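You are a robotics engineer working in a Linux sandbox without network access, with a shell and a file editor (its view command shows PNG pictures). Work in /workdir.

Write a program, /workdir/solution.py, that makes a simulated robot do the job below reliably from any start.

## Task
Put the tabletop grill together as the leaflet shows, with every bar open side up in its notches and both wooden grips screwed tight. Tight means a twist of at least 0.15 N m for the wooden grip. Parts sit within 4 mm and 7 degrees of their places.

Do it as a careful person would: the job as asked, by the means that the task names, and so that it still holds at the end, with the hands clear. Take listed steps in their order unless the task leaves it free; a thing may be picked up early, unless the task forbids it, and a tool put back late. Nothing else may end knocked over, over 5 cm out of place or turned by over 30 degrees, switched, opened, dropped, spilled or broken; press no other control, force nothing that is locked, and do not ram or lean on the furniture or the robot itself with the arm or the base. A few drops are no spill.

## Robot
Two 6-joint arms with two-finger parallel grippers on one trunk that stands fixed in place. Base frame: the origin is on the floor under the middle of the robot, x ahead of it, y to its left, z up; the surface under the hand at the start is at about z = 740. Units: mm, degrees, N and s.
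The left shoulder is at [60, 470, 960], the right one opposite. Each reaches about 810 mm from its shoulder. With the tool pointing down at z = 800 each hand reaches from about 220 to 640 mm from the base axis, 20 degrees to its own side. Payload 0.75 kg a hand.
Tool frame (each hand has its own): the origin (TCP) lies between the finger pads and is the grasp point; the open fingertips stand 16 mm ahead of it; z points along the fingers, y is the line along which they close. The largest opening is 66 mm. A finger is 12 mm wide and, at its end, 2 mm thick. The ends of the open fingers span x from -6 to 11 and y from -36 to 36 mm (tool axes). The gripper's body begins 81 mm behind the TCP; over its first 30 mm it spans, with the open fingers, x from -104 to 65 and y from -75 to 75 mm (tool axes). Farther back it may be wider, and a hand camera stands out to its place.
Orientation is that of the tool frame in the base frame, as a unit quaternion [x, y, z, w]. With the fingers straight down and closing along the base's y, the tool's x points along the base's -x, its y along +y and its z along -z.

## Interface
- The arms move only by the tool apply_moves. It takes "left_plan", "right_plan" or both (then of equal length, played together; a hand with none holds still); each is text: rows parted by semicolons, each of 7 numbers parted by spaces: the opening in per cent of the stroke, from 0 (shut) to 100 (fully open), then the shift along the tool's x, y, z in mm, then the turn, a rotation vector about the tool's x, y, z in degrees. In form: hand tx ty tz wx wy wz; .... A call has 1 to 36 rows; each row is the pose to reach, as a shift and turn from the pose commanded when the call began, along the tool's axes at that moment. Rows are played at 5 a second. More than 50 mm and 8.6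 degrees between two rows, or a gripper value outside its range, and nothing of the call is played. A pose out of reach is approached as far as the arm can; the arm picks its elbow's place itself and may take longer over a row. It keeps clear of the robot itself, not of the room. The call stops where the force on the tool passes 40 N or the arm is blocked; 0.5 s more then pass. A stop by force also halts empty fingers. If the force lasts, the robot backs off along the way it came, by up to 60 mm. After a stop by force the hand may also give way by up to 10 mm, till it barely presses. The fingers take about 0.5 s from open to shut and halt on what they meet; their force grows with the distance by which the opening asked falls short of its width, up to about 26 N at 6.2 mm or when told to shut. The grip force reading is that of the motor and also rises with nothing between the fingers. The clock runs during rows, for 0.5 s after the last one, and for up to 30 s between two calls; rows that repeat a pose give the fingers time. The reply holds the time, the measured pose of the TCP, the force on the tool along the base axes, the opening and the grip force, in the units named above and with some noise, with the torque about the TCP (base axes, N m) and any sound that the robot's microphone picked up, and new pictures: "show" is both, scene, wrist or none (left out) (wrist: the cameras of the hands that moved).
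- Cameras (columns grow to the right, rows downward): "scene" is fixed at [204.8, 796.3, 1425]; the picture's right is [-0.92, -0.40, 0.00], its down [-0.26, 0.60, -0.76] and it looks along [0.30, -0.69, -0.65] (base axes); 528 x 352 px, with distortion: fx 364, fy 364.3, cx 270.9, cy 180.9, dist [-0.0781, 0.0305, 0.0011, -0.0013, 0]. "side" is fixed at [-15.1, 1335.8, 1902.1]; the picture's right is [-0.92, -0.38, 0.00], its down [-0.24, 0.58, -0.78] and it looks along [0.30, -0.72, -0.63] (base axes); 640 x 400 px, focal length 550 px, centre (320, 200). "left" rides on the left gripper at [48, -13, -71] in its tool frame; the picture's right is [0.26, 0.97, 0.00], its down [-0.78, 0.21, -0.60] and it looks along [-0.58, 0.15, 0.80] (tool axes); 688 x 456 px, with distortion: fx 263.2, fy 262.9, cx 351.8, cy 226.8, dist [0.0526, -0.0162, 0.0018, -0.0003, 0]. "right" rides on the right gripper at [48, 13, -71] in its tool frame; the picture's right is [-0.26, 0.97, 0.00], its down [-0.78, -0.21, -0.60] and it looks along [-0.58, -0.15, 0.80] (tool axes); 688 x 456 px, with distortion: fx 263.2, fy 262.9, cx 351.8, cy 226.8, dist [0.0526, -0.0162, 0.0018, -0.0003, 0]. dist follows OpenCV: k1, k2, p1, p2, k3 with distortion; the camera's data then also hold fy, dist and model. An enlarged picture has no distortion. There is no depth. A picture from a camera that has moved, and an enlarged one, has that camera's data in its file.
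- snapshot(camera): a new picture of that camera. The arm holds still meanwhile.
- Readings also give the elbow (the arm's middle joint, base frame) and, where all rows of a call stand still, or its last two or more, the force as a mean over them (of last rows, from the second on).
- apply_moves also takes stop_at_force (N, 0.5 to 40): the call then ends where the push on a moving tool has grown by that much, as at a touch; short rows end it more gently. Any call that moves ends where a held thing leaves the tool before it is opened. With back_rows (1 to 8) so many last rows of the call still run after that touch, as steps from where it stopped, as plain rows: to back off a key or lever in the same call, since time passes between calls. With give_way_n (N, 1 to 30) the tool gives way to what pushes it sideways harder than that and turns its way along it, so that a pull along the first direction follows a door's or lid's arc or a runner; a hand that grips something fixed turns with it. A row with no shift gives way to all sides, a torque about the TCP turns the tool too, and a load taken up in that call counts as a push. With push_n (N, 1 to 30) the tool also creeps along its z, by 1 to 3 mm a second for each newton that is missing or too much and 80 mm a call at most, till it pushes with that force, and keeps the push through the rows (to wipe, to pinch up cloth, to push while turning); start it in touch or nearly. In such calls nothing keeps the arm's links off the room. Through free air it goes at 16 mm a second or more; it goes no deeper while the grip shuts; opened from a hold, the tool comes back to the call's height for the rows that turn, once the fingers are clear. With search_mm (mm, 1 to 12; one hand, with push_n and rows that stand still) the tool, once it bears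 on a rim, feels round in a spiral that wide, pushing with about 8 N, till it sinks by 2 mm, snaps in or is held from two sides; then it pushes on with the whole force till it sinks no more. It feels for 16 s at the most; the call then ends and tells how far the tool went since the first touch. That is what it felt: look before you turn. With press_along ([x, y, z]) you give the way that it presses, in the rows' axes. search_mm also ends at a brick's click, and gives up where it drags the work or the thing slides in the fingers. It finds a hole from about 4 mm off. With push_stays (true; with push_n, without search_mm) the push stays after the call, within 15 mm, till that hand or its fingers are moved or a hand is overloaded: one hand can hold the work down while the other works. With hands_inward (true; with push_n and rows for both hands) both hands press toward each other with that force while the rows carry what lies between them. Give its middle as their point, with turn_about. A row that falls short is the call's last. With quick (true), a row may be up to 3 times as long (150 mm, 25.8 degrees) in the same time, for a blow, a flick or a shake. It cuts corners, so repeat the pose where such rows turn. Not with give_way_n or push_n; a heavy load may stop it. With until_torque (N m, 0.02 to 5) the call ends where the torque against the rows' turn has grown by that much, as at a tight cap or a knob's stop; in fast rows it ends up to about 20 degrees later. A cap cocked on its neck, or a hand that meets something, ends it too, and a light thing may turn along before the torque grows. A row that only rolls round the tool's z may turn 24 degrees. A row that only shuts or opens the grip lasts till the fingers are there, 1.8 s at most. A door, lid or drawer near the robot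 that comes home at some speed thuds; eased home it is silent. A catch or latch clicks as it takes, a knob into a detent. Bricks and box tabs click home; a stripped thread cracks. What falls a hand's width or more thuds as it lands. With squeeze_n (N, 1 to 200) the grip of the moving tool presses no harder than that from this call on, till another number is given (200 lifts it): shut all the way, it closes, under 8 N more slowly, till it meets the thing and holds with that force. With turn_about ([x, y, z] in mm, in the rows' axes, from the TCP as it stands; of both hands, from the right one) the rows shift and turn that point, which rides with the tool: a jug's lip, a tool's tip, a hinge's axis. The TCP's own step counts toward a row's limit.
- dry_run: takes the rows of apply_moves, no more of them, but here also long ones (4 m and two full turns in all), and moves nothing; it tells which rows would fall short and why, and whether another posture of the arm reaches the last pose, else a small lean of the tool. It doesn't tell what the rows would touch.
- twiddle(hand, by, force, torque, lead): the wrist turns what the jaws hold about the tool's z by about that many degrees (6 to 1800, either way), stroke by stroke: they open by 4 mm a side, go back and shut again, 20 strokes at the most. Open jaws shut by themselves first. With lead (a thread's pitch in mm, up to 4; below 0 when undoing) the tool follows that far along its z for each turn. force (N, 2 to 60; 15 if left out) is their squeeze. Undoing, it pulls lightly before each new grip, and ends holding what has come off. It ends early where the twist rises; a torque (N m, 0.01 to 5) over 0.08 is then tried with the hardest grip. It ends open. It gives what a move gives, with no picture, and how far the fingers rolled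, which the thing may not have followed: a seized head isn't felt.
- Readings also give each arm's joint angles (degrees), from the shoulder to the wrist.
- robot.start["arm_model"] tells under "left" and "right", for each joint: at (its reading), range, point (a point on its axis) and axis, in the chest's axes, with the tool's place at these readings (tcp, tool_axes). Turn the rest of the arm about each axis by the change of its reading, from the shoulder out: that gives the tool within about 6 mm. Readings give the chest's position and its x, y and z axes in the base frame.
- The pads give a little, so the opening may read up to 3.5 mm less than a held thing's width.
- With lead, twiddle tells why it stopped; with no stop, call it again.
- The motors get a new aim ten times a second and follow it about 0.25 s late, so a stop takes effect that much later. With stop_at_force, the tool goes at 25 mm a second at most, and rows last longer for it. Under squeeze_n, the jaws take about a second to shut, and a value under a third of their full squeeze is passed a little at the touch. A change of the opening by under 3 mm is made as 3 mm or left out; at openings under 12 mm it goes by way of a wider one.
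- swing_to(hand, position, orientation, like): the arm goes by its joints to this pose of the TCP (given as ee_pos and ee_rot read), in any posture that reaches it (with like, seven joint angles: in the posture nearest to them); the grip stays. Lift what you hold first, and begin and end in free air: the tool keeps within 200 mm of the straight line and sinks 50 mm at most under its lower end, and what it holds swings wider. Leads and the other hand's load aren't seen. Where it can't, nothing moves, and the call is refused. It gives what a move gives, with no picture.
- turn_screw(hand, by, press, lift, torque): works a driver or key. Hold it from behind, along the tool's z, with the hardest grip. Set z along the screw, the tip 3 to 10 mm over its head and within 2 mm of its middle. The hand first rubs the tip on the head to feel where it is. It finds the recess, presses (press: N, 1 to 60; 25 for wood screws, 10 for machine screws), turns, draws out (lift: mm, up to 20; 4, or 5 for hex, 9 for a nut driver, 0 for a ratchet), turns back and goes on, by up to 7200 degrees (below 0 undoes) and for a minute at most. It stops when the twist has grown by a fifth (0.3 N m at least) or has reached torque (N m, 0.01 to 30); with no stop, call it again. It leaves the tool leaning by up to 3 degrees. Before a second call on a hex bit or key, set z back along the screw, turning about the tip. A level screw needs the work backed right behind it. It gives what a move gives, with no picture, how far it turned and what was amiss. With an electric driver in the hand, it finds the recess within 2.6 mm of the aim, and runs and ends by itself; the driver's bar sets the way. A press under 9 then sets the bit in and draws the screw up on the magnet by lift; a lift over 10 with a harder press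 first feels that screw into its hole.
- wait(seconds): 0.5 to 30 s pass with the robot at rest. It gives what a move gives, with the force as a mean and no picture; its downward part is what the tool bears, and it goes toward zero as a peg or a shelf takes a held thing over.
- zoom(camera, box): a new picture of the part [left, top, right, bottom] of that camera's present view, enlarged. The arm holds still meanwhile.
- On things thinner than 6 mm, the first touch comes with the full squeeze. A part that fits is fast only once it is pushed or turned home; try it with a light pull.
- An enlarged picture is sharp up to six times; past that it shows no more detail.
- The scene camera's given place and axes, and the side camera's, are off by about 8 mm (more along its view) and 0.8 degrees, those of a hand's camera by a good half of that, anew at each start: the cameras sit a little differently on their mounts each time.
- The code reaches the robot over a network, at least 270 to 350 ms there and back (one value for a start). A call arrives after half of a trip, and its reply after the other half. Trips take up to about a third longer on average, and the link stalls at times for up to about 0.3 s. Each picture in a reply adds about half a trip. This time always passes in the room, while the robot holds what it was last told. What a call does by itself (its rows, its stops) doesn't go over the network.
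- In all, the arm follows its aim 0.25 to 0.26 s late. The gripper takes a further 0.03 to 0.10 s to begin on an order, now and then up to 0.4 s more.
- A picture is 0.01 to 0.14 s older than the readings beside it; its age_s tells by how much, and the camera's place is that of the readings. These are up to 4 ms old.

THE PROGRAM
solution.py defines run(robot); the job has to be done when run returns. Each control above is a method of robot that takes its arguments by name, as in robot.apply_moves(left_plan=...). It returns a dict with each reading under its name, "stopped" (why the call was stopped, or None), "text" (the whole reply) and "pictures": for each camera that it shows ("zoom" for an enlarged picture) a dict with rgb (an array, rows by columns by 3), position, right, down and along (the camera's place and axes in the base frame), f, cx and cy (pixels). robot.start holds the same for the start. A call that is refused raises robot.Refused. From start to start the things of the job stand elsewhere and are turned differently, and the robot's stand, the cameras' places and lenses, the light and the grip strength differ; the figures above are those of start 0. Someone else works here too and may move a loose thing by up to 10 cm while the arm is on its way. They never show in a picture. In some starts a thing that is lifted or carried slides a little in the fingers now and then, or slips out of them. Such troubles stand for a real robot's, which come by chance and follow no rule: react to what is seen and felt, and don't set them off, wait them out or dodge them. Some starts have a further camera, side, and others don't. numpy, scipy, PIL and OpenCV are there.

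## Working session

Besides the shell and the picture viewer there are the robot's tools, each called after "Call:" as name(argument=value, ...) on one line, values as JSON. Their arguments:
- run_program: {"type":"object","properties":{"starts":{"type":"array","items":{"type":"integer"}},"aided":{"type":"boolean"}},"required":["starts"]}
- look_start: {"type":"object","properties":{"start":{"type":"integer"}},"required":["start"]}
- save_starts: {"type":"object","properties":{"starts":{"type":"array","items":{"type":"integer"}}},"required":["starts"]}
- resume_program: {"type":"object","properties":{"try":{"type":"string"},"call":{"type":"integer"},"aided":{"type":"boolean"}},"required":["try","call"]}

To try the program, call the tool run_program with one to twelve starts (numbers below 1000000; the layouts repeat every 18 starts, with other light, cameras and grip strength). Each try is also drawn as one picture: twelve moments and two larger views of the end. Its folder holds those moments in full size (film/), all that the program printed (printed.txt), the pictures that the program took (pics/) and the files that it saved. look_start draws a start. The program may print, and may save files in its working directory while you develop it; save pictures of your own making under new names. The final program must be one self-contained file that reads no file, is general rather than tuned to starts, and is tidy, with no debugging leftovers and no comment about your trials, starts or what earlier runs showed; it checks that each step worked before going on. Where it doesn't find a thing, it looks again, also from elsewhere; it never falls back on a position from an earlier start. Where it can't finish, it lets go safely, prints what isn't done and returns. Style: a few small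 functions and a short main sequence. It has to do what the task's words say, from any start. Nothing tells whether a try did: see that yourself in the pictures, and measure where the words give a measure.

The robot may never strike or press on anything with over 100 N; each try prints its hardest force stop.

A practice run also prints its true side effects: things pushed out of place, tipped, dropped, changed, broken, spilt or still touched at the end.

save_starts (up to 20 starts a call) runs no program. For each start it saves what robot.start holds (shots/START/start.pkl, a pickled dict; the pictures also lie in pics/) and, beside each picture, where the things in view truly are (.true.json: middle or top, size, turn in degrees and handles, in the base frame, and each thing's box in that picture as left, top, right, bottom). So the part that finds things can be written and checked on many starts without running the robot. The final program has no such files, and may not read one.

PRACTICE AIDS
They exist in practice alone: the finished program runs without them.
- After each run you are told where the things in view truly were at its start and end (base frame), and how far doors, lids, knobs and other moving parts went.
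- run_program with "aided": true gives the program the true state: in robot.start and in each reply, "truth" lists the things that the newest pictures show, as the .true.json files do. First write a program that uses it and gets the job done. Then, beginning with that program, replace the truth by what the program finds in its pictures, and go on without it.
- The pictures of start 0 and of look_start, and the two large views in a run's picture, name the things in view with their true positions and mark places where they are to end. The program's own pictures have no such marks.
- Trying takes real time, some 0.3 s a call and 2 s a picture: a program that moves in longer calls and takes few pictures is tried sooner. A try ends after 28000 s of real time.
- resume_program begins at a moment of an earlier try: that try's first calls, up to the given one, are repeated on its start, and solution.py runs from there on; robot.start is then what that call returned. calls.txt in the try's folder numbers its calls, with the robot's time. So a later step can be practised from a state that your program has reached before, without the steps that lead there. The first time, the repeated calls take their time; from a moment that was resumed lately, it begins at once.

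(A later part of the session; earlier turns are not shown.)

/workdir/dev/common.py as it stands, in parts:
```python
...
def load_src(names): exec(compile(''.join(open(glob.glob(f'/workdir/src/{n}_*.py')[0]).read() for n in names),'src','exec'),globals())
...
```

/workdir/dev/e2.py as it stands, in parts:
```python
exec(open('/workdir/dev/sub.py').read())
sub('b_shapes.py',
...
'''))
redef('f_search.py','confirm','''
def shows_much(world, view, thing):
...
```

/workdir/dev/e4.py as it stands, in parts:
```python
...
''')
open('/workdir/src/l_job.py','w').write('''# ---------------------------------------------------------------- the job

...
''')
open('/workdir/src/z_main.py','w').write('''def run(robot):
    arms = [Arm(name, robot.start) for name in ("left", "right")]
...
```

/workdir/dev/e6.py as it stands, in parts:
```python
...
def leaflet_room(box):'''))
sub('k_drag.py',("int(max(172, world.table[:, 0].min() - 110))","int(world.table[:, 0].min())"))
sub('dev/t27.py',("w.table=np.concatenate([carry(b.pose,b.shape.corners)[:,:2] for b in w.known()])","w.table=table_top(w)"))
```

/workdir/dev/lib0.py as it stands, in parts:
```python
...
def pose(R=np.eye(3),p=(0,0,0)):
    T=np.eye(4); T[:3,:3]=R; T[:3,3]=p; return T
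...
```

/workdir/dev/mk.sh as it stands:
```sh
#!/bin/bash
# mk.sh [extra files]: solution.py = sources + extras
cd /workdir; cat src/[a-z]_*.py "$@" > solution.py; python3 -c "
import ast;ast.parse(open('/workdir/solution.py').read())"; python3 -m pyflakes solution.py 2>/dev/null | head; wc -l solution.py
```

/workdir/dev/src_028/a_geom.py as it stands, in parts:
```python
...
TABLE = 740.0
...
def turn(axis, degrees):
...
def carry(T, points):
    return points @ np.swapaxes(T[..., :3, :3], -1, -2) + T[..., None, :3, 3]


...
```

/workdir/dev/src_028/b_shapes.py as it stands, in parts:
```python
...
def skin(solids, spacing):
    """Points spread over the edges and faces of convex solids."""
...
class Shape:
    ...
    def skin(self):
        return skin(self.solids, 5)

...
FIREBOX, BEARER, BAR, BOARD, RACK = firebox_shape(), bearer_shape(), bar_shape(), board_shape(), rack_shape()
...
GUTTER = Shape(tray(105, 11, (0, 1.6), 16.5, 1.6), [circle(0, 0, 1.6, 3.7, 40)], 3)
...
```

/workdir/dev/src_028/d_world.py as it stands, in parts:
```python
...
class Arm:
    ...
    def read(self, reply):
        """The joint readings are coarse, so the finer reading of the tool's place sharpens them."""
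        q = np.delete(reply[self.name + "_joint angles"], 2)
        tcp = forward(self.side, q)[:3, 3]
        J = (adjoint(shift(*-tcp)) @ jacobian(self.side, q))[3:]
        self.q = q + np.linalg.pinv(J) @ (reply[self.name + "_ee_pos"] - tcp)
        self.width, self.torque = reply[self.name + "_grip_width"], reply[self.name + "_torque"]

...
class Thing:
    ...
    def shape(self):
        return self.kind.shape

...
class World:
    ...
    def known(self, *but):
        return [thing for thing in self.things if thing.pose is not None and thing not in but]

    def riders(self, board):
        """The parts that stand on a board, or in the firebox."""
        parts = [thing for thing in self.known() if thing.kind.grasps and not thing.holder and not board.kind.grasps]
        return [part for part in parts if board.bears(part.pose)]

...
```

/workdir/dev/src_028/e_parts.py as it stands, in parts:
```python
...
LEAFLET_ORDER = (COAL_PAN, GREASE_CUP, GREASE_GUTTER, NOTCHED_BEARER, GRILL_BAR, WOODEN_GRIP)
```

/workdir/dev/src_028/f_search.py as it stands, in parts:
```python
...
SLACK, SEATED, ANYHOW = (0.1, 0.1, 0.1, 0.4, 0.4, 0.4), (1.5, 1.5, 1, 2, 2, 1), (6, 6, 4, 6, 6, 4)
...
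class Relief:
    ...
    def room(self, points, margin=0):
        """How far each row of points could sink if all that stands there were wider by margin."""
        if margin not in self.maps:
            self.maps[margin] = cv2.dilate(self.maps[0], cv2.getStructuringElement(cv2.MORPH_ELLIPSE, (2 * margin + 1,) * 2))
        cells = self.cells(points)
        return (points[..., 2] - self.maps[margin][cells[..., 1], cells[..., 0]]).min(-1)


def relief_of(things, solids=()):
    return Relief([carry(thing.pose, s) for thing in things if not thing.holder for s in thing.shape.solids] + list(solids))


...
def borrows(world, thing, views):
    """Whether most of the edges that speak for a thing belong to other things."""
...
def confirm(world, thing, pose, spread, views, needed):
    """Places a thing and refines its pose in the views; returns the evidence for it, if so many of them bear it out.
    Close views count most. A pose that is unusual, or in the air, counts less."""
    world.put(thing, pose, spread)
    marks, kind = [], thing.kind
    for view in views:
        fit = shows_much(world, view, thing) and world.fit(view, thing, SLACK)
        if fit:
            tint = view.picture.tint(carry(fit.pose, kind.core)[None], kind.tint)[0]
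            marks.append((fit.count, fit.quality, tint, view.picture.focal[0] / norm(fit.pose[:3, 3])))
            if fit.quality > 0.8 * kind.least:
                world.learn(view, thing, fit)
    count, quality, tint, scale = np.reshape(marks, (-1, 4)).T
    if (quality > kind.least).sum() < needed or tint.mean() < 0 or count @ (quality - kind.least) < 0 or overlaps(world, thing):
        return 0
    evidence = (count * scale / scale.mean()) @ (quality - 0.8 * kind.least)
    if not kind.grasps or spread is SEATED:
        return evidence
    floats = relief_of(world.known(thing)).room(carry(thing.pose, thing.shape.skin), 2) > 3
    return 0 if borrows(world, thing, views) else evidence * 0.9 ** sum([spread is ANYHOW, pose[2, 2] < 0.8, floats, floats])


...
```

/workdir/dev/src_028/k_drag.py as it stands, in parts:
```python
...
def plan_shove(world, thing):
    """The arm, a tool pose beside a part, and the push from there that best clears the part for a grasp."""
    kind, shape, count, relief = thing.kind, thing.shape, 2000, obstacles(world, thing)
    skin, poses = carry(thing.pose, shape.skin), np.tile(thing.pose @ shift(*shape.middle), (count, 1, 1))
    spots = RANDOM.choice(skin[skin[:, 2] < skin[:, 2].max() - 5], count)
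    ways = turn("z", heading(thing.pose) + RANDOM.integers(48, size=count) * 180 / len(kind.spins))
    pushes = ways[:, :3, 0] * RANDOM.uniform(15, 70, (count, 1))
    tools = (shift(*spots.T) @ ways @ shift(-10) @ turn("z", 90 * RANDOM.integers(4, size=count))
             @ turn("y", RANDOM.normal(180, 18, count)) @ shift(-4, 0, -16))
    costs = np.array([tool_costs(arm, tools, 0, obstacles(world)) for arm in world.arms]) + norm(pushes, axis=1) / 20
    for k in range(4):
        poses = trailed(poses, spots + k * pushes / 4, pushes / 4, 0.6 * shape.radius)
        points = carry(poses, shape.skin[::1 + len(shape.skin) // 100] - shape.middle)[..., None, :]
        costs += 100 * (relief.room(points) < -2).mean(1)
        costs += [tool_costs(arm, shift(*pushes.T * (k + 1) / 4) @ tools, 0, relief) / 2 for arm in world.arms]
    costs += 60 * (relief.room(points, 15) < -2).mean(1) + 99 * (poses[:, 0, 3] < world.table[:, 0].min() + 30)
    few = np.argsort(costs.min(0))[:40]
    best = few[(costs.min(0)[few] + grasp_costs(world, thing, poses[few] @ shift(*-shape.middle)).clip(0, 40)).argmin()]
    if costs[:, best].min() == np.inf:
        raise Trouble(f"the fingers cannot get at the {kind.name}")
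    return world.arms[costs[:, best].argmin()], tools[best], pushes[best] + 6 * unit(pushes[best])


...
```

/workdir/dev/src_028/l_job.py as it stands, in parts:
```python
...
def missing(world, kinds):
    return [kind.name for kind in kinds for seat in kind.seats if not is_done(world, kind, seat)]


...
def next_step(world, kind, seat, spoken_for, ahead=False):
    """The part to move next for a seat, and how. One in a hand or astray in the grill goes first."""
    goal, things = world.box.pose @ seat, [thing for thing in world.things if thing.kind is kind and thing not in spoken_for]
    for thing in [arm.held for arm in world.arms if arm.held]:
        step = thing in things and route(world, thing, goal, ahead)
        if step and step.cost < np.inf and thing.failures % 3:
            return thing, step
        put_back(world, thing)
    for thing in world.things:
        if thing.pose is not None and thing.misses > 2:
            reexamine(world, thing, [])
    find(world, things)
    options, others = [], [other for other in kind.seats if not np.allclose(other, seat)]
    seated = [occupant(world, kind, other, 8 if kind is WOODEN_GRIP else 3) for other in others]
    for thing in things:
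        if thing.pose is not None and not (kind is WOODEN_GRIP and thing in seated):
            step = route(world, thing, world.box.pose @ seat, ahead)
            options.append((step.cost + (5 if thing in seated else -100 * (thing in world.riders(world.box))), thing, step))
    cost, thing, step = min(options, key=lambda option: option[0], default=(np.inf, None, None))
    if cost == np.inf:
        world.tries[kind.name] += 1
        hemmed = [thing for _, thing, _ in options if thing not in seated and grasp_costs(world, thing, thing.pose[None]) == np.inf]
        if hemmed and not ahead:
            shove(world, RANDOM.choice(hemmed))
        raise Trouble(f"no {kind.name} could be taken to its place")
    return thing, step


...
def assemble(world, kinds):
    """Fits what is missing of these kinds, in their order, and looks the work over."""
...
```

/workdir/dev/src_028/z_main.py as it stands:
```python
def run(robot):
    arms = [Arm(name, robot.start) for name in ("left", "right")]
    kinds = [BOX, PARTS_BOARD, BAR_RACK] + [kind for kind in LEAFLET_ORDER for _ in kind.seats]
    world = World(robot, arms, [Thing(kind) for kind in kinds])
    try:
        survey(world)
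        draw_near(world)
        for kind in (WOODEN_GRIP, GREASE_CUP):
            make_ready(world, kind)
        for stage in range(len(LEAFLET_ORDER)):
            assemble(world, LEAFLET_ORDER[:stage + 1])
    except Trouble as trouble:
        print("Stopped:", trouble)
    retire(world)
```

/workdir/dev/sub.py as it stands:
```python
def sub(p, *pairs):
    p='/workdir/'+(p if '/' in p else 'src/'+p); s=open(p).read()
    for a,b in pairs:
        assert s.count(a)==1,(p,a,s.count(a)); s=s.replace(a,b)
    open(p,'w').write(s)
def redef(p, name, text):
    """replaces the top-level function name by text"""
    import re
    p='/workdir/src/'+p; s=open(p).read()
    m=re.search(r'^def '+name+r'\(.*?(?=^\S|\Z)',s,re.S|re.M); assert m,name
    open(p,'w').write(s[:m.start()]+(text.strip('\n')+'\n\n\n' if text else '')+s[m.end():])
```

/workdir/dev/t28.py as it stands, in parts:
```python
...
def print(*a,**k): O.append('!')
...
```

```bash
cd /workdir/dev; python3 - <<'E'
exec(open('/workdir/dev/sub.py').read())
sub('k_drag.py',("skin[skin[:, 2] < skin[:, 2].max() - 5]","skin[skin[:, 2] < np.quantile(skin[:, 2], 0.7)]"))
E
cat /tmp/b1.txt | tr -d '\0' | head -40; timeout 560 python3 t66.py bearer 30 2 > /tmp/b3.txt 2>&1;  grep -av " ok 0" /tmp/b3.txt; echo; cat /tmp/b1.txt | tr -d '\0' | grep -av " ok 0"
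```

```text
0 025_start87 282 free 1 at [385.   8. 839.] roll 180 pitch 0 ok 0 30 10s
1 027_start94 248 free 1 at [330. -65. 825.] roll 16 pitch 16 ok 0 1 1s
2 027_start99 160 free 1 at [284. -27. 748.] roll 180 pitch 0 ok 0 31 9s
3 025_start81 275 free 1 at [ 308. -126.  768.] roll 90 pitch 8 ok 0 24 10s
5 025_start81 275 free 1 at [387. -50. 801.] roll 90 pitch 0 hemmed 2 inf 5s
6 025_start87 270 free 1 at [405. -38. 829.] roll 90 pitch 14 ok 0 7 1s
7 027_start94 248 free 1 at [305. -77. 791.] roll 90 pitch 12 ok 0 23 13s
8 027_start93 390 free 1 at [385. 105. 839.] roll 180 pitch 0 ok 0 29 10s
9 027_start96 245 free 1 at [ 360. -216.  754.] roll 2 pitch -2 ok 0 1 1s
10 027_start106 202 free 1 at [ 352. -183.  780.] roll 164 pitch -16 ok 0 31 14s
11 025_start85 262 free 1 at [ 378. -250.  782.] roll 90 pitch 4 ok 0 12 12s
12 027_start104 280 free 1 at [ 459. -333.  795.] roll 90 pitch 2 ok 0 19 11s
14 025_start82 309 free 1 at [449.  19. 844.] roll 90 pitch 0 ok 0 8 0s
15 025_start77 199 free 1 at [340. -99. 794.] roll 0 pitch 0 ok 0 2 1s
16 025_start75 338 free 1 at [456. -93. 764.] roll 180 pitch 0 ok 0 57 8s
18 027_start90 325 free 1 at [418. -11. 846.] roll 90 pitch 0 ok 0 6 1s
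19 025_start72 521 free 1 at [394. -26. 839.] roll 170 pitch 10 ok 0 30 11s
20 025_start72 579 free 1 at [433. 127. 814.] roll 90 pitch -6 ok 0 23 12s
21 025_start72 438 free 1 at [462. -92. 820.] roll 166 pitch 14 ok 0 28 11s
22 025_start87 282 free 1 at [ 415. -230.  778.] roll 14 pitch 14 ok 0 2 1s
23 027_start90 325 free 1 at [ 454. -172.  799.] roll 90 pitch -8 ok 0 8 1s
24 027_start93 390 free 1 at [502.  22. 843.] roll 0 pitch 0 ok 0 4 1s
25 027_start93 390 free 1 at [ 594. -246.  756.] roll 0 pitch 0 ok 0 3 1s
27 025_start72 579 free 1 at [446. 127. 839.] roll 4 pitch 4 ok 0 1 1s
28 027_start104 308 free 1 at [443. -56. 843.] roll 0 pitch 0 ok 0 3 1s
29 027_start93 390 free 1 at [356. -13. 835.] roll 6 pitch -6 ok 0 2 1s
Counter({'ok': 25, 'hemmed': 1})
39 027_start96 547 free 5 at [470. -16. 857.] roll 90 pitch 0 ok 0 16 11s
Counter({'ok': 36, 'hemmed': 4})
Traceback (most recent call last):
  File "/workdir/dev/t66.py", line 23, in <module>
    try: plan_shove(w,t)
         ~~~~~~~~~~^^^^^
  File "src", line 1870, in plan_shove
  File "numpy/random/_generator.pyx", line 869, in numpy.random._generator.Generator.choice
ValueError: a cannot be empty unless no samples are taken

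5 025_start81 275 free 1 at [387. -50. 801.] roll 90 pitch 0 hemmed 2 inf 5s
Counter({'ok': 25, 'hemmed': 1})
0 025_start87 221 free 1 at [266. -72. 757.] roll 90 pitch -90 hemmed 2 inf 4s
Counter({'ok': 36, 'hemmed': 4})
```

```bash
cd /workdir/dev; grep -n "quantile" ../src/k_drag.py; python3 - <<'E'
exec(open('common.py').read()); load_src('abcdefghijkl')
s=carry(turn('x',90),BEARER.skin)[:,2]; print(np.unique(s.round(2),return_counts=True)); print(BEARER.low,BEARER.high,BAR.low,BAR.high,GUTTER.low,GUTTER.high)
E
grep -n "def skin" -A14 ../src/*.py | cut -d- -f3-;  grep -n "^class Shape" -A24 ../src/b_shapes.py
```

```text
118:    spots = RANDOM.choice(skin[skin[:, 2] < np.quantile(skin[:, 2], 0.7)], count)
(array([-2.  , -1.95, -1.94, -1.89, -1.77, -1.72, -1.61, -1.55, -1.44,
       -1.38, -1.27, -1.21, -1.1 , -1.04, -0.93, -0.87, -0.76, -0.7 ,
       -0.59, -0.54, -0.42, -0.37, -0.25, -0.2 , -0.08, -0.03,  0.08,
        0.14,  0.25,  0.31,  0.42,  0.48,  0.59,  0.65,  0.76,  0.82,
        0.93,  0.99,  1.1 ,  1.15,  1.27,  1.32,  1.44,  1.49,  1.61,
        1.66,  1.77,  1.83,  1.9 ,  1.94,  2.  ]), array([398,   1,   1,   1,   1,   1,   1,   1,   1,   1,   1,   1,   1,
         1,   1,   1,   1,   1,   1,   1,   1,   1,   1,   1,   1,   1,
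         1,   1,   1,   1,   1,   1,   1,   1,   1,   1,   1,   1,   1,
         1,   1,   1,   1,   1,   1,   1,   1,   1,   1,   1,  42]))
[-130.   -2.    0.] [130.   2.  37.] [-88.   -8.   -4.3] [88.   8.  17.5] [-105.  -11.    0.] [105.   11.   16.5]
../src/b_shapes.py:24:def skin(solids, spacing):
    """Points spread over the edges and faces of convex solids."""
    points = []
    for solid in solids:
        for triangle in solid[ConvexHull(solid).simplices]:
            n = int(norm(triangle - np.roll(triangle, 1, 0), axis=1).max() / spacing * 1.5) + 1
            points.append(np.array([(i, j, n - i - j) for i in range(n + 1) for j in range(n + 1 - i)]) @ triangle / n)
    corners = np.concatenate(solids)
    points = np.concatenate(points)
    return np.concatenate([corners, points[np.unique(np.round(points / spacing), axis=0, return_index=True)[1]]])


def facets(corners):
    """The planes of a convex solid, and its edges as rows of two ends and two normals."""
    hull = ConvexHull(corners)

../src/b_shapes.py:71:    def skin(self):
        return skin(self.solids, 5)

    def heights(self, points):
        return points @ self.planes[:, :3].T + self.planes[:, 3]

    def distance(self, points):
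        """About how far points lie outside the shape; negative inside."""
        return np.maximum.reduceat(self.heights(points), self.firsts, -1).min(-1)

    def hides(self, points, eye, grow=-0.12):
        height = self.heights(points)
        rise = self.heights(eye) - height
        rise[abs(rise) < 1e-9] = 1e-9
        t = (grow - height) / rise
47:class Shape:
48-    """A union of convex solids with sample points on its edges and drawn lines, those of rare directions first."""
49-
50-    def __init__(self, solids, lines=(), spacing=4.0, outlined=None):
51-        self.solids, self.lines = solids, list(lines)
52-        planes, edges = zip(*map(facets, solids))
53-        self.planes, self.firsts = np.concatenate(planes), np.cumsum([0] + [len(p) for p in planes[:-1]])
54-        self.corners = np.concatenate(solids)
55-        self.low, self.high = self.corners.min(0), self.corners.max(0)
56-        self.middle, self.radius = (self.low + self.high) / 2, norm(self.high - self.low) / 2
57-        drawn = [[a, b, np.zeros(3), np.zeros(3)] for line in lines for a, b in zip(line, line[1:])]
58-        edges = np.array(sum(edges[:outlined], drawn))
59-        counts = np.maximum(1, np.round(norm(edges[:, 1] - edges[:, 0], axis=1) / spacing)).astype(int)
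60-        a, b, n1, n2 = np.repeat(edges, counts, 0).transpose(1, 0, 2)
61-        points = a + (b - a) * np.concatenate([(np.arange(n) + 0.5) / n for n in counts])[:, None]
62-        along, smooth = unit(b - a), (n1 * n2).sum(1) > 0.8
63-        buried = np.mean([self.distance(points + 0.3 * (np.cos(t) * n1 + np.sin(t) * np.cross(along, n1))) < 0
64-                          for t in (np.arange(16) + 0.5) * np.pi / 8], 0)
65-        keep = np.flatnonzero((buried < np.where(smooth, 0.55, 0.43)) | ~n1.any(1))
66-        common = (along[keep] @ (along[keep].T @ along[keep]) * along[keep]).sum(1)
67-        keep = keep[np.argsort(RANDOM.random(len(keep)) * common ** 0.7)]
68-        self.points, self.along, self.n1, self.n2, self.smooth = (v[keep] for v in (points, along, n1, n2, smooth))
69-
70-    @functools.cached_property
71-    def skin(self):
```

```bash
cd /workdir/dev; pkill -f t66; sed -i 's/skin\[:, 2\] < np.quantile/skin[:, 2] <= np.quantile/' ../src/k_drag.py; (timeout 560 sh -c 'python3 t66.py cup 25 1; python3 t66.py pan 20 1' > /tmp/c1.txt 2>&1 &) ; timeout 560 python3 t66.py bearer 30 2 > /tmp/c2.txt 2>&1; grep -av " ok 0" /tmp/c2.txt /tmp/c1.txt | cut -d: -f2-
```

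```text
1 025_start77 293 free 1 at [344. -24. 759.] roll 90 pitch 0 hemmed 2 inf 6s
3 027_start99 204 free 2 at [551. -84. 756.] roll 90 pitch -6 stuck 2 inf 2s
25 027_start93 436 free 2 at [569.  45. 753.] roll 90 pitch -4 stuck 2 inf 2s
Counter({'ok': 27, 'stuck': 2, 'hemmed': 1})
0 025_start87 221 free 1 at [266. -72. 757.] roll 90 pitch -90 hemmed 2 inf 4s
22 027_start93 356 free 1 at [ 584. -111.  757.] roll 90 pitch -90 hemmed 2 inf 1s
Counter({'ok': 23, 'hemmed': 2})
Counter({'ok': 20})
```

```bash
cd /workdir/dev; python3 - <<'E'
exec(open('/workdir/dev/sub.py').read())
sub('l_job.py',('''            options.append((step.cost + (5 if thing in seated else -100 * (thing in world.riders(world.box))), thing, step))
''','''            urgency = 100 if thing in world.riders(world.box) else 20 * (thing.failures == 1)
            options.append((step.cost + (5 if thing in seated else -urgency), thing, step))
'''),('''One in a hand or astray in the grill goes first.''','''One in a hand, astray in the grill or dropped goes first.'''))
sub('z_main.py',('''            assemble(world, LEAFLET_ORDER[:stage + 1])
''','''            assemble(world, LEAFLET_ORDER[:stage + 1])
        if missing(world, LEAFLET_ORDER):
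            world.tries.clear()
            assemble(world, LEAFLET_ORDER)
'''))
E
cd ..; dev/mk.sh dev/hooks.py dev/resume.py; grep -n "def order" -A22 src/g_motion.py
```

```text
2182 solution.py
45:def order(world, control, **arguments):
46-    """Calls one of the robot's controls and takes the readings."""
47-    try:
48-        reply = getattr(world.robot, control)(**arguments)
49-    except world.robot.Refused as refusal:
50-        raise Trouble(refusal)
51-    for arm in world.arms:
52-        arm.read(reply)
53-    return reply
54-
55-
56-def note_stop(arm, reply):
57-    """After a stop, or a pose out of reach, the commanded pose is no longer known well."""
58-    reason = reply["stopped"] or ("out of reach" in reply["text"] and "a pose was out of reach")
59-    if reason:
60-        arm.aim, arm.sense, arm.adrift = arm.q + lead(arm, arm.q, 0), np.zeros(6), True
61-        if arm.held and "left the tool" in reason:
62-            arm.held.lose()
63-    return reason
64-
65-
66-def lead(arm, q, sense):
67-    """How far ahead of each joint its aim lies while it turns in this sense. The shoulder's grows with its load."""
```

Call:
resume_program(try="027_start93", call=820)

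```text
start 93: the program ran to its end; ended at 2206 s after 319 calls; force stops 0; side effects: none; picture: runs/029_start93/film.png
truly, at the start (base frame, mm): grill firebox middle [616.0, 85.0, 787.0], turned -90.0 degrees; grill bar middle [500.0, 546.0, 755.0], turned 69.0 degrees; grill bar middle [523.0, 483.0, 761.0], turned -97.0 degrees; grill bar middle [520.0, 453.0, 761.0], turned -97.0 degrees; grill bar middle [516.0, 424.0, 761.0], turned -97.0 degrees; grill bar middle [513.0, 394.0, 761.0], turned -97.0 degrees; grill bar middle [509.0, 364.0, 761.0], turned -97.0 degrees; grill bar middle [506.0, 334.0, 761.0], turned -97.0 degrees; notched bearer middle [542.0, -154.0, 766.0], turned -2.0 degrees; notched bearer middle [540.0, -192.0, 766.0], turned -2.0 degrees; grease gutter middle [539.0, -234.0, 756.0], turned -2.0 degrees; coal pan middle [463.0, -353.0, 767.0], turned 139.0 degrees; grease cup middle [604.0, -310.0, 765.0], turned -92.0 degrees; wooden grip middle [724.0, -276.0, 754.0], turned 169.0 degrees; wooden grip middle [661.0, -337.0, 773.0], turned -92.0 degrees; grill bar board middle [516.0, 424.0, 751.0], turned -97.0 degrees
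truly, at the end (base frame, mm): grill firebox middle [437.0, 72.0, 787.0], turned -93.0 degrees; grill bar middle [458.0, 130.0, 846.0], turned -93.0 degrees; grill bar middle [455.0, 71.0, 846.0], turned -93.0 degrees; grill bar middle [453.0, 41.0, 846.0], turned 87.0 degrees; grill bar middle [452.0, 11.0, 846.0], turned -93.0 degrees; grill bar middle [449.0, -19.0, 846.0], turned -93.0 degrees; grill bar middle [459.0, 160.0, 846.0], turned 87.0 degrees; grill bar middle [456.0, 100.0, 846.0], turned -93.0 degrees; notched bearer middle [504.0, 68.0, 830.0], turned 87.0 degrees; notched bearer middle [405.0, 73.0, 831.0], turned 87.0 degrees; grease gutter middle [366.0, 78.0, 826.0], turned 87.0 degrees; coal pan middle [455.0, 73.0, 808.0], turned 87.0 degrees; grease cup middle [359.0, 78.0, 776.0], turned -45.0 degrees; wooden grip middle [427.0, -95.0, 784.0], turned -160.0 degrees; wooden grip middle [447.0, 240.0, 784.0], turned -10.0 degrees; grill bar board middle [519.0, 430.0, 751.0], turned -97.0 degrees
A step failed: no bar could be taken to its place
A step failed: no bar could be taken to its place
A step failed: the fingers have met something over the bar
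A step failed: the fingers have met something over the bar
A step failed: no room for the grasp
A step failed: no bar could be taken to its place
A step failed: stopped in row 5 (left hand): the held thing left the tool; the commanded pose is now the measured one
The grill is put together.
```

```bash
cd /workdir; cp -r src dev/src_029; grep -v "    move\|    nudge\|  see \|  roll \|    held\|  hunt" runs/029_start93/log.txt | cut -c1-200 | head -75
```

```text
[   5  1556] INSPECT
[  11  1568] FIND bar8 (515.2, 299.1)
[  14  1574] VERIFY bar8 [515.27 299.15 757.49] -1.0
[  20  1589] verified True c=[515.5 299.1 750.3] yaw=174.7 tilt=179.6
[  20  1589] route bar8 inf left [  0. -40.   0.  30.   0. -11.] goal
[  20  1589] SHOVE bar8 c=[515.5 299.1 750.3] yaw=174.7 tilt=179.6
[  20  1589] shove left [417.26 301.48 748.36] [ 0.02  0.16 -0.99] [25.94 -2.4   0.  ]
[  33  1617] TROUBLE no bar could be taken to its place
[  33  1617] FIND bar8 (np.float64(515.4687244515382), np.float64(299.0786625040398))
[  36  1623] VERIFY bar8 [532.25 299.92 757.43] -1.0
[  42  1636] verified True c=[533.1 299.8 749.9] yaw=173.6 tilt=179.0
[  42  1636] route bar8 inf left [  0. -40.   0.  30.   0. -11.] goal
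[  42  1636] SHOVE bar8 c=[533.1 299.8 749.9] yaw=173.6 tilt=179.0
[  42  1636] shove left [539.97 316.71 749.06] [ 0.17 -0.02 -0.99] [ -2.83 -25.1    0.  ]
[  57  1676] TROUBLE no bar could be taken to its place
[  57  1676] FIND bar8 (np.float64(532.9442643065435), np.float64(299.6137607081302))
[  60  1682] VERIFY bar8 [529.85 284.29 743.82] 0.98
[  67  1699] verified True c=[530.3 280.3 736.8] yaw=167.8 tilt=11.6
[  67  1699] route bar8 37.5 left [  0.  -0.   0.   0.  -7. -10.] goal
[  67  1699] pick bar8 c=[530.3 280.3 736.8] yaw=167.8 tilt=11.6
[  77  1719] TROUBLE the fingers have met something over the bar
[  80  1724] route bar8 38.1 left [  0.  -0.   0.   0.  -7. -10.] goal
[  80  1724] pick bar8 c=[530.9 282.  736.9] yaw=167.7 tilt=11.1
[  90  1737] TROUBLE the fingers have met something over the bar
[  93  1742] route bar8 37.7 left [  0.  -0.   0.   0.  -7. -10.] goal
[  93  1742] pick bar8 c=[529.5 275.6 737.8] yaw=164.9 tilt=10.2
[  96  1746] TROUBLE no room for the grasp
[  96  1746] route bar8 inf left [  0. -40.   0.  30.   0. -11.] goal
[  96  1746] SHOVE bar8 c=[529.4 274.5 738.4] yaw=164.8 tilt=9.1
[  96  1746] shove left [439.96 281.27 745.07] [ 0.32 -0.09 -0.94] [ 7.21 26.49  0.  ]
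[ 110  1774] TROUBLE no bar could be taken to its place
[ 110  1774] FIND bar8 (np.float64(529.3058876142778), np.float64(273.4652936913519))
[ 113  1779] VERIFY bar8 [532.79 285.02 758.29] -1.0
[ 119  1793] verified True c=[533.2 285.2 750.1] yaw=158.7 tilt=178.3
[ 119  1793] route bar8 67.7 left [180.  -0.   0. -15.   0. -15.] relay [421. 100. 881.] -0.6
[ 119  1793] pick bar8 c=[533.2 285.2 750.1] yaw=158.7 tilt=178.3
[ 132  1824] picked w 15.4 [-0.    0.43  0.    0.65 -0.   -2.14]
[ 132  1824] lower bar8
[ 133  1826] STOPPED apply_moves stopped in row 5 (left hand): the held thing left the tool; the commanded pose is now the measured one
[ 133  1826]   text apply_moves ['stopped in row 5 (left hand): the held thing left the tool; the commanded pose is now the measured one']
[ 133  1826] TROUBLE stopped in row 5 (left hand): the held thing left the tool; the commanded pose is now the measured one
[ 136  1832] REEXAMINE grip15 5 c=[485.1 278.8 766.5] yaw=35.0 tilt=0.3 seat0 [  0.27  -0.19  -6.54  53.26   7.6  -17.57]
[ 140  1836] relocated grip15 c=[473.2 274.3 768.4] yaw=34.4 tilt=3.2 seat0 [  0.57   3.17  -7.15  39.87  12.37 -15.62]
[ 140  1836] FIND bar8 (np.float64(530.9479335734136), np.float64(281.58544628537834))
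[ 143  1842] VERIFY bar8 [533.56 274.38 757.44] -1.0
[ 149  1856] verified True c=[531.3 269.2 745.7] yaw=158.0 tilt=59.5
[ 149  1856] route bar8 17.3 left [  0.  -8.   0.  20.  -7. -10.] goal
[ 149  1856] pick bar8 c=[531.3 269.2 745.7] yaw=158.0 tilt=59.5
[ 159  1892] picked w 0.7 [0.   0.53 0.   2.27 0.   0.92]
[ 159  1892] lower bar8
[ 166  1909] insert bar8 c=[461.2 160.7 869.4] yaw=176.6 tilt=0.9 seat0 [-0.28 -0.84  0.07  2.32 -1.61 22.83]
[ 175  1919] inserted -0.2 bar8 [ 0.2  -0.06 -0.1   0.13  0.7  -0.15]
[ 175  1919] let_go c=[463.1 158.3 846.5] yaw=176.5 tilt=0.2 seat0 [ 0.2  -0.06 -0.1   0.13  0.7  -0.15]
[ 182  1928] relocated bar8 c=[462.5 158.5 846.1] yaw=176.7 tilt=2.7 seat0 [-2.7   0.04  0.15  0.8   0.27 -0.54]
[ 182  1928] PUT bar8 c=[462.5 158.5 846.1] yaw=176.7 tilt=2.7 seat0 [-2.7   0.04  0.15  0.8   0.27 -0.54]
[ 182  1928] INSPECT
[ 189  1946] route grip15 14.4 left [  0.  40.   0.   5.   0. -31.] relay [ 375. -101.  757.] 1.0
[ 189  1946] route grip16 0.7 right [  0.  -0.   0.   4.   0. -37.] goal
[ 189  1946] pick grip16 c=[ 410.3 -247.3  773.8] yaw=-106.0 tilt=0.0
[ 197  1966] picked w 26.2 [ 0.   -0.35  0.   -1.    0.   -0.84]
[ 197  1966] lower grip16
[ 203  1977] insert grip16 c=[429.1 -97.1 802.8] yaw=86.3 tilt=0.4 seat1 [ 0.4   0.17 -0.28  0.08  1.69 18.8 ]
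[ 212  1987] inserted 5.7 grip16 [-0.17  0.1  -0.07 -0.68 -0.55  5.73]
[ 234  2046] STOPPED apply_moves stopped in row 4 (right hand): the torque grew by the amount asked; the commanded pose is now the measured one
[ 234  2046]   text apply_moves ['stopped in row 4 (right hand): the torque grew by the amount asked; the commanded pose is now the measured one']
[ 238  2050] SCREWED True
[ 245  2058] relocated grip16 c=[430.5 -97.3 784.4] yaw=86.6 tilt=0.1 seat1 [-0.1   0.03  0.04 -0.02  0.04  0.35]
[ 245  2058] PUT grip16 c=[430.5 -97.3 784.4] yaw=86.6 tilt=0.1 seat1 [-0.1   0.03  0.04 -0.02  0.04  0.35]
[ 245  2058] route grip15 0.7 left [  0.  -0.   0.   4.   0. -37.] goal
[ 245  2058] pick grip15 c=[473.8 273.9 767. ] yaw=33.1 tilt=2.5 seat0 [ -0.24   2.48   6.52  35.7   21.48 -17.01]
[ 255  2076] picked w 26.2 [ 0.    0.12  0.    0.6   0.   -0.22]
[ 255  2076] lower grip15
[ 262  2089] insert grip15 c=[447.9 237.2 801. ] yaw=-93.5 tilt=5.0 seat0 [-0.69 -4.94 -0.16  3.23 -2.92 17.03]
[ 270  2098] inserted 4.7 grip15 [ 0.13  0.05 -0.01 -0.01  0.3   4.74]
[ 298  2168] STOPPED apply_moves stopped in row 11 (left hand): the torque grew by the amount asked; the commanded pose is now the measured one
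```

```bash
cd /workdir; python3 - <<'E'
exec(open('/workdir/dev/sub.py').read())
sub('f_search.py',('''    floats = relief_of(world.known(thing)).room(carry(thing.pose, thing.shape.skin), 2) > 3
    return 0 if borrows(world, thing, views) else evidence * 0.9 ** sum([spread is ANYHOW, pose[2, 2] < 0.8, floats, floats])
''','''    points = carry(thing.pose, thing.shape.skin)
    if points[:, 2].min() < TABLE - 8 or borrows(world, thing, views):
        return 0
    floats = relief_of(world.known(thing)).room(points, 2) > 3
    return evidence * 0.9 ** sum([spread is ANYHOW, pose[2, 2] < 0.8, floats, floats])
'''))
E
cat dev/drop.py; grep -h "FOUND grip\|FOUND cup\|FOUND pan" runs/027_*/log.txt | cut -c14-70 | head -40; grep -n "TABLE =" src/*
```

```text
# ======== development only: the fingers open in mid-carry, to practise what follows a slip
DROP = {"rng": None, "armed": False, "count": 0}
_lower, _follow = lower, follow
def lower(world, thing, step, slack):
    if DROP["rng"] is None: DROP["rng"] = np.random.default_rng(int(abs(world.robot.start["left_ft_force"][0] * 1000 + world.arms[0].errors[0] * 1e4)))
    chance = {"bar": 0.15, "bearer": 0.3}.get(thing.kind.name, 0.3 if thing.kind.name != "wooden grip" else 0.15)
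    DROP["armed"] = DROP["count"] < 4 and not getattr(thing, "dropped", False) and DROP["rng"].random() < chance
    return _lower(world, thing, step, slack)
def follow(world, arm, path, **k):
    if DROP["armed"] and arm.held and len(path) > 4:
        DROP["armed"] = False; DROP["count"] += 1; thing = arm.held; thing.dropped = True
        _follow(world, arm, path[:DROP["rng"].integers(2, len(path))])
        log("DROPPING", nm(thing), rel(thing))
        arm.opening = OPEN; command(world, arm, [arm.aim] * 3); arm.opening = 0; command(world, arm, [arm.aim] * 3)
        r = world.robot.robot.snapshot(camera="scene"); STATE["n"] += 1
        for t in r.get("truth") or []:
            if t["name"].split()[-1] == thing.kind.name.split()[-1]: log("   truth", t["name"], t["centre"], t.get("yaw"), t.get("tilt"))
        thing.lose(); arm.adrift = True
        raise Trouble("dropped for practice")
    return _follow(world, arm, path, **k)
LIMIT[:] = 4500, 26
FOUND pan3 c=[ 400.2 -447.1  767.3] yaw=-3.3 tilt=0.2
FOUND cup4 c=[ 520.6 -430.1  765.6] yaw=168.2 tilt=0.2
FOUND grip15 c=[ 586.8 -428.8  773.9] yaw=-3.5 tilt=0.6
FOUND grip16 c=[ 511.3 -490.2  762.8] yaw=-11.0 tilt=89.7
FOUND pan3 c=[ 361.6 -445.4  767.6] yaw=-3.3 tilt=0.2
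FOUND cup4 c=[ 520.3 -408.8  765.8] yaw=29.3 tilt=0.1
FOUND grip15 c=[ 576.1 -380.9  774.5] yaw=3.1 tilt=1.2
FOUND grip16 c=[ 579.5 -476.5  756.1] yaw=80.0 tilt=95.2
FOUND pan3 c=[ 306.2 -395.5  767.8] yaw=163.9 tilt=0.3
FOUND cup4 c=[ 474.5 -372.5  765.6] yaw=25.7 tilt=0.0
FOUND grip15 c=[ 530.5 -329.2  774. ] yaw=0.4 tilt=0.3
FOUND grip16 c=[ 517.7 -525.   754.6] yaw=6.9 tilt=90.1
FOUND pan3 c=[ 439.3 -311.7  765.9] yaw=-6.1 tilt=0.2
FOUND cup4 c=[ 567.4 -321.8  764.4] yaw=-179.3 tilt=0.2
FOUND grip15 c=[ 621.9 -353.1  774. ] yaw=-6.0 tilt=0.4
FOUND grip16 c=[ 627.2 -303.4  774.1] yaw=-6.1 tilt=0.2
FOUND pan3 c=[ 466.  -355.1  767.8] yaw=139.1 tilt=0.1
FOUND cup4 c=[ 607.8 -311.6  765.3] yaw=22.6 tilt=0.1
FOUND grip15 c=[ 663.9 -338.8  774.4] yaw=-1.9 tilt=0.1
FOUND grip16 c=[ 727.2 -277.   754. ] yaw=80.1 tilt=89.9
FOUND pan3 c=[ 344.4 -400.4  767.3] yaw=98.0 tilt=0.1
FOUND cup4 c=[ 437.6 -338.   765.4] yaw=12.8 tilt=0.1
FOUND grip15 c=[ 523.6 -376.7  774.4] yaw=0.1 tilt=0.3
FOUND grip16 c=[ 543.7 -319.9  763. ] yaw=-7.3 tilt=90.5
FOUND pan3 c=[ 343.6 -410.8  767.7] yaw=-1.7 tilt=0.2
FOUND cup4 c=[ 471.8 -410.8  765.8] yaw=-7.3 tilt=0.2
FOUND grip15 c=[ 529.7 -387.6  774.1] yaw=-1.7 tilt=0.6
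FOUND grip16 c=[ 528.3 -437.6  774.3] yaw=-1.7 tilt=0.4
FOUND pan3 c=[ 332.5 -411.3  767.6] yaw=178.3 tilt=0.0
FOUND cup4 c=[ 461.  -411.3  765.4] yaw=-9.9 tilt=0.1
FOUND grip15 c=[ 518.5 -388.2  774.2] yaw=-1.5 tilt=0.2
FOUND grip16 c=[ 517.1 -438.1  774.3] yaw=-1.5 tilt=0.2
src/a_geom.py:19:TABLE = 740.0
```

```bash
cd /workdir; dev/mk.sh dev/hooks.py dev/drop.py
```

```text
2190 solution.py
```

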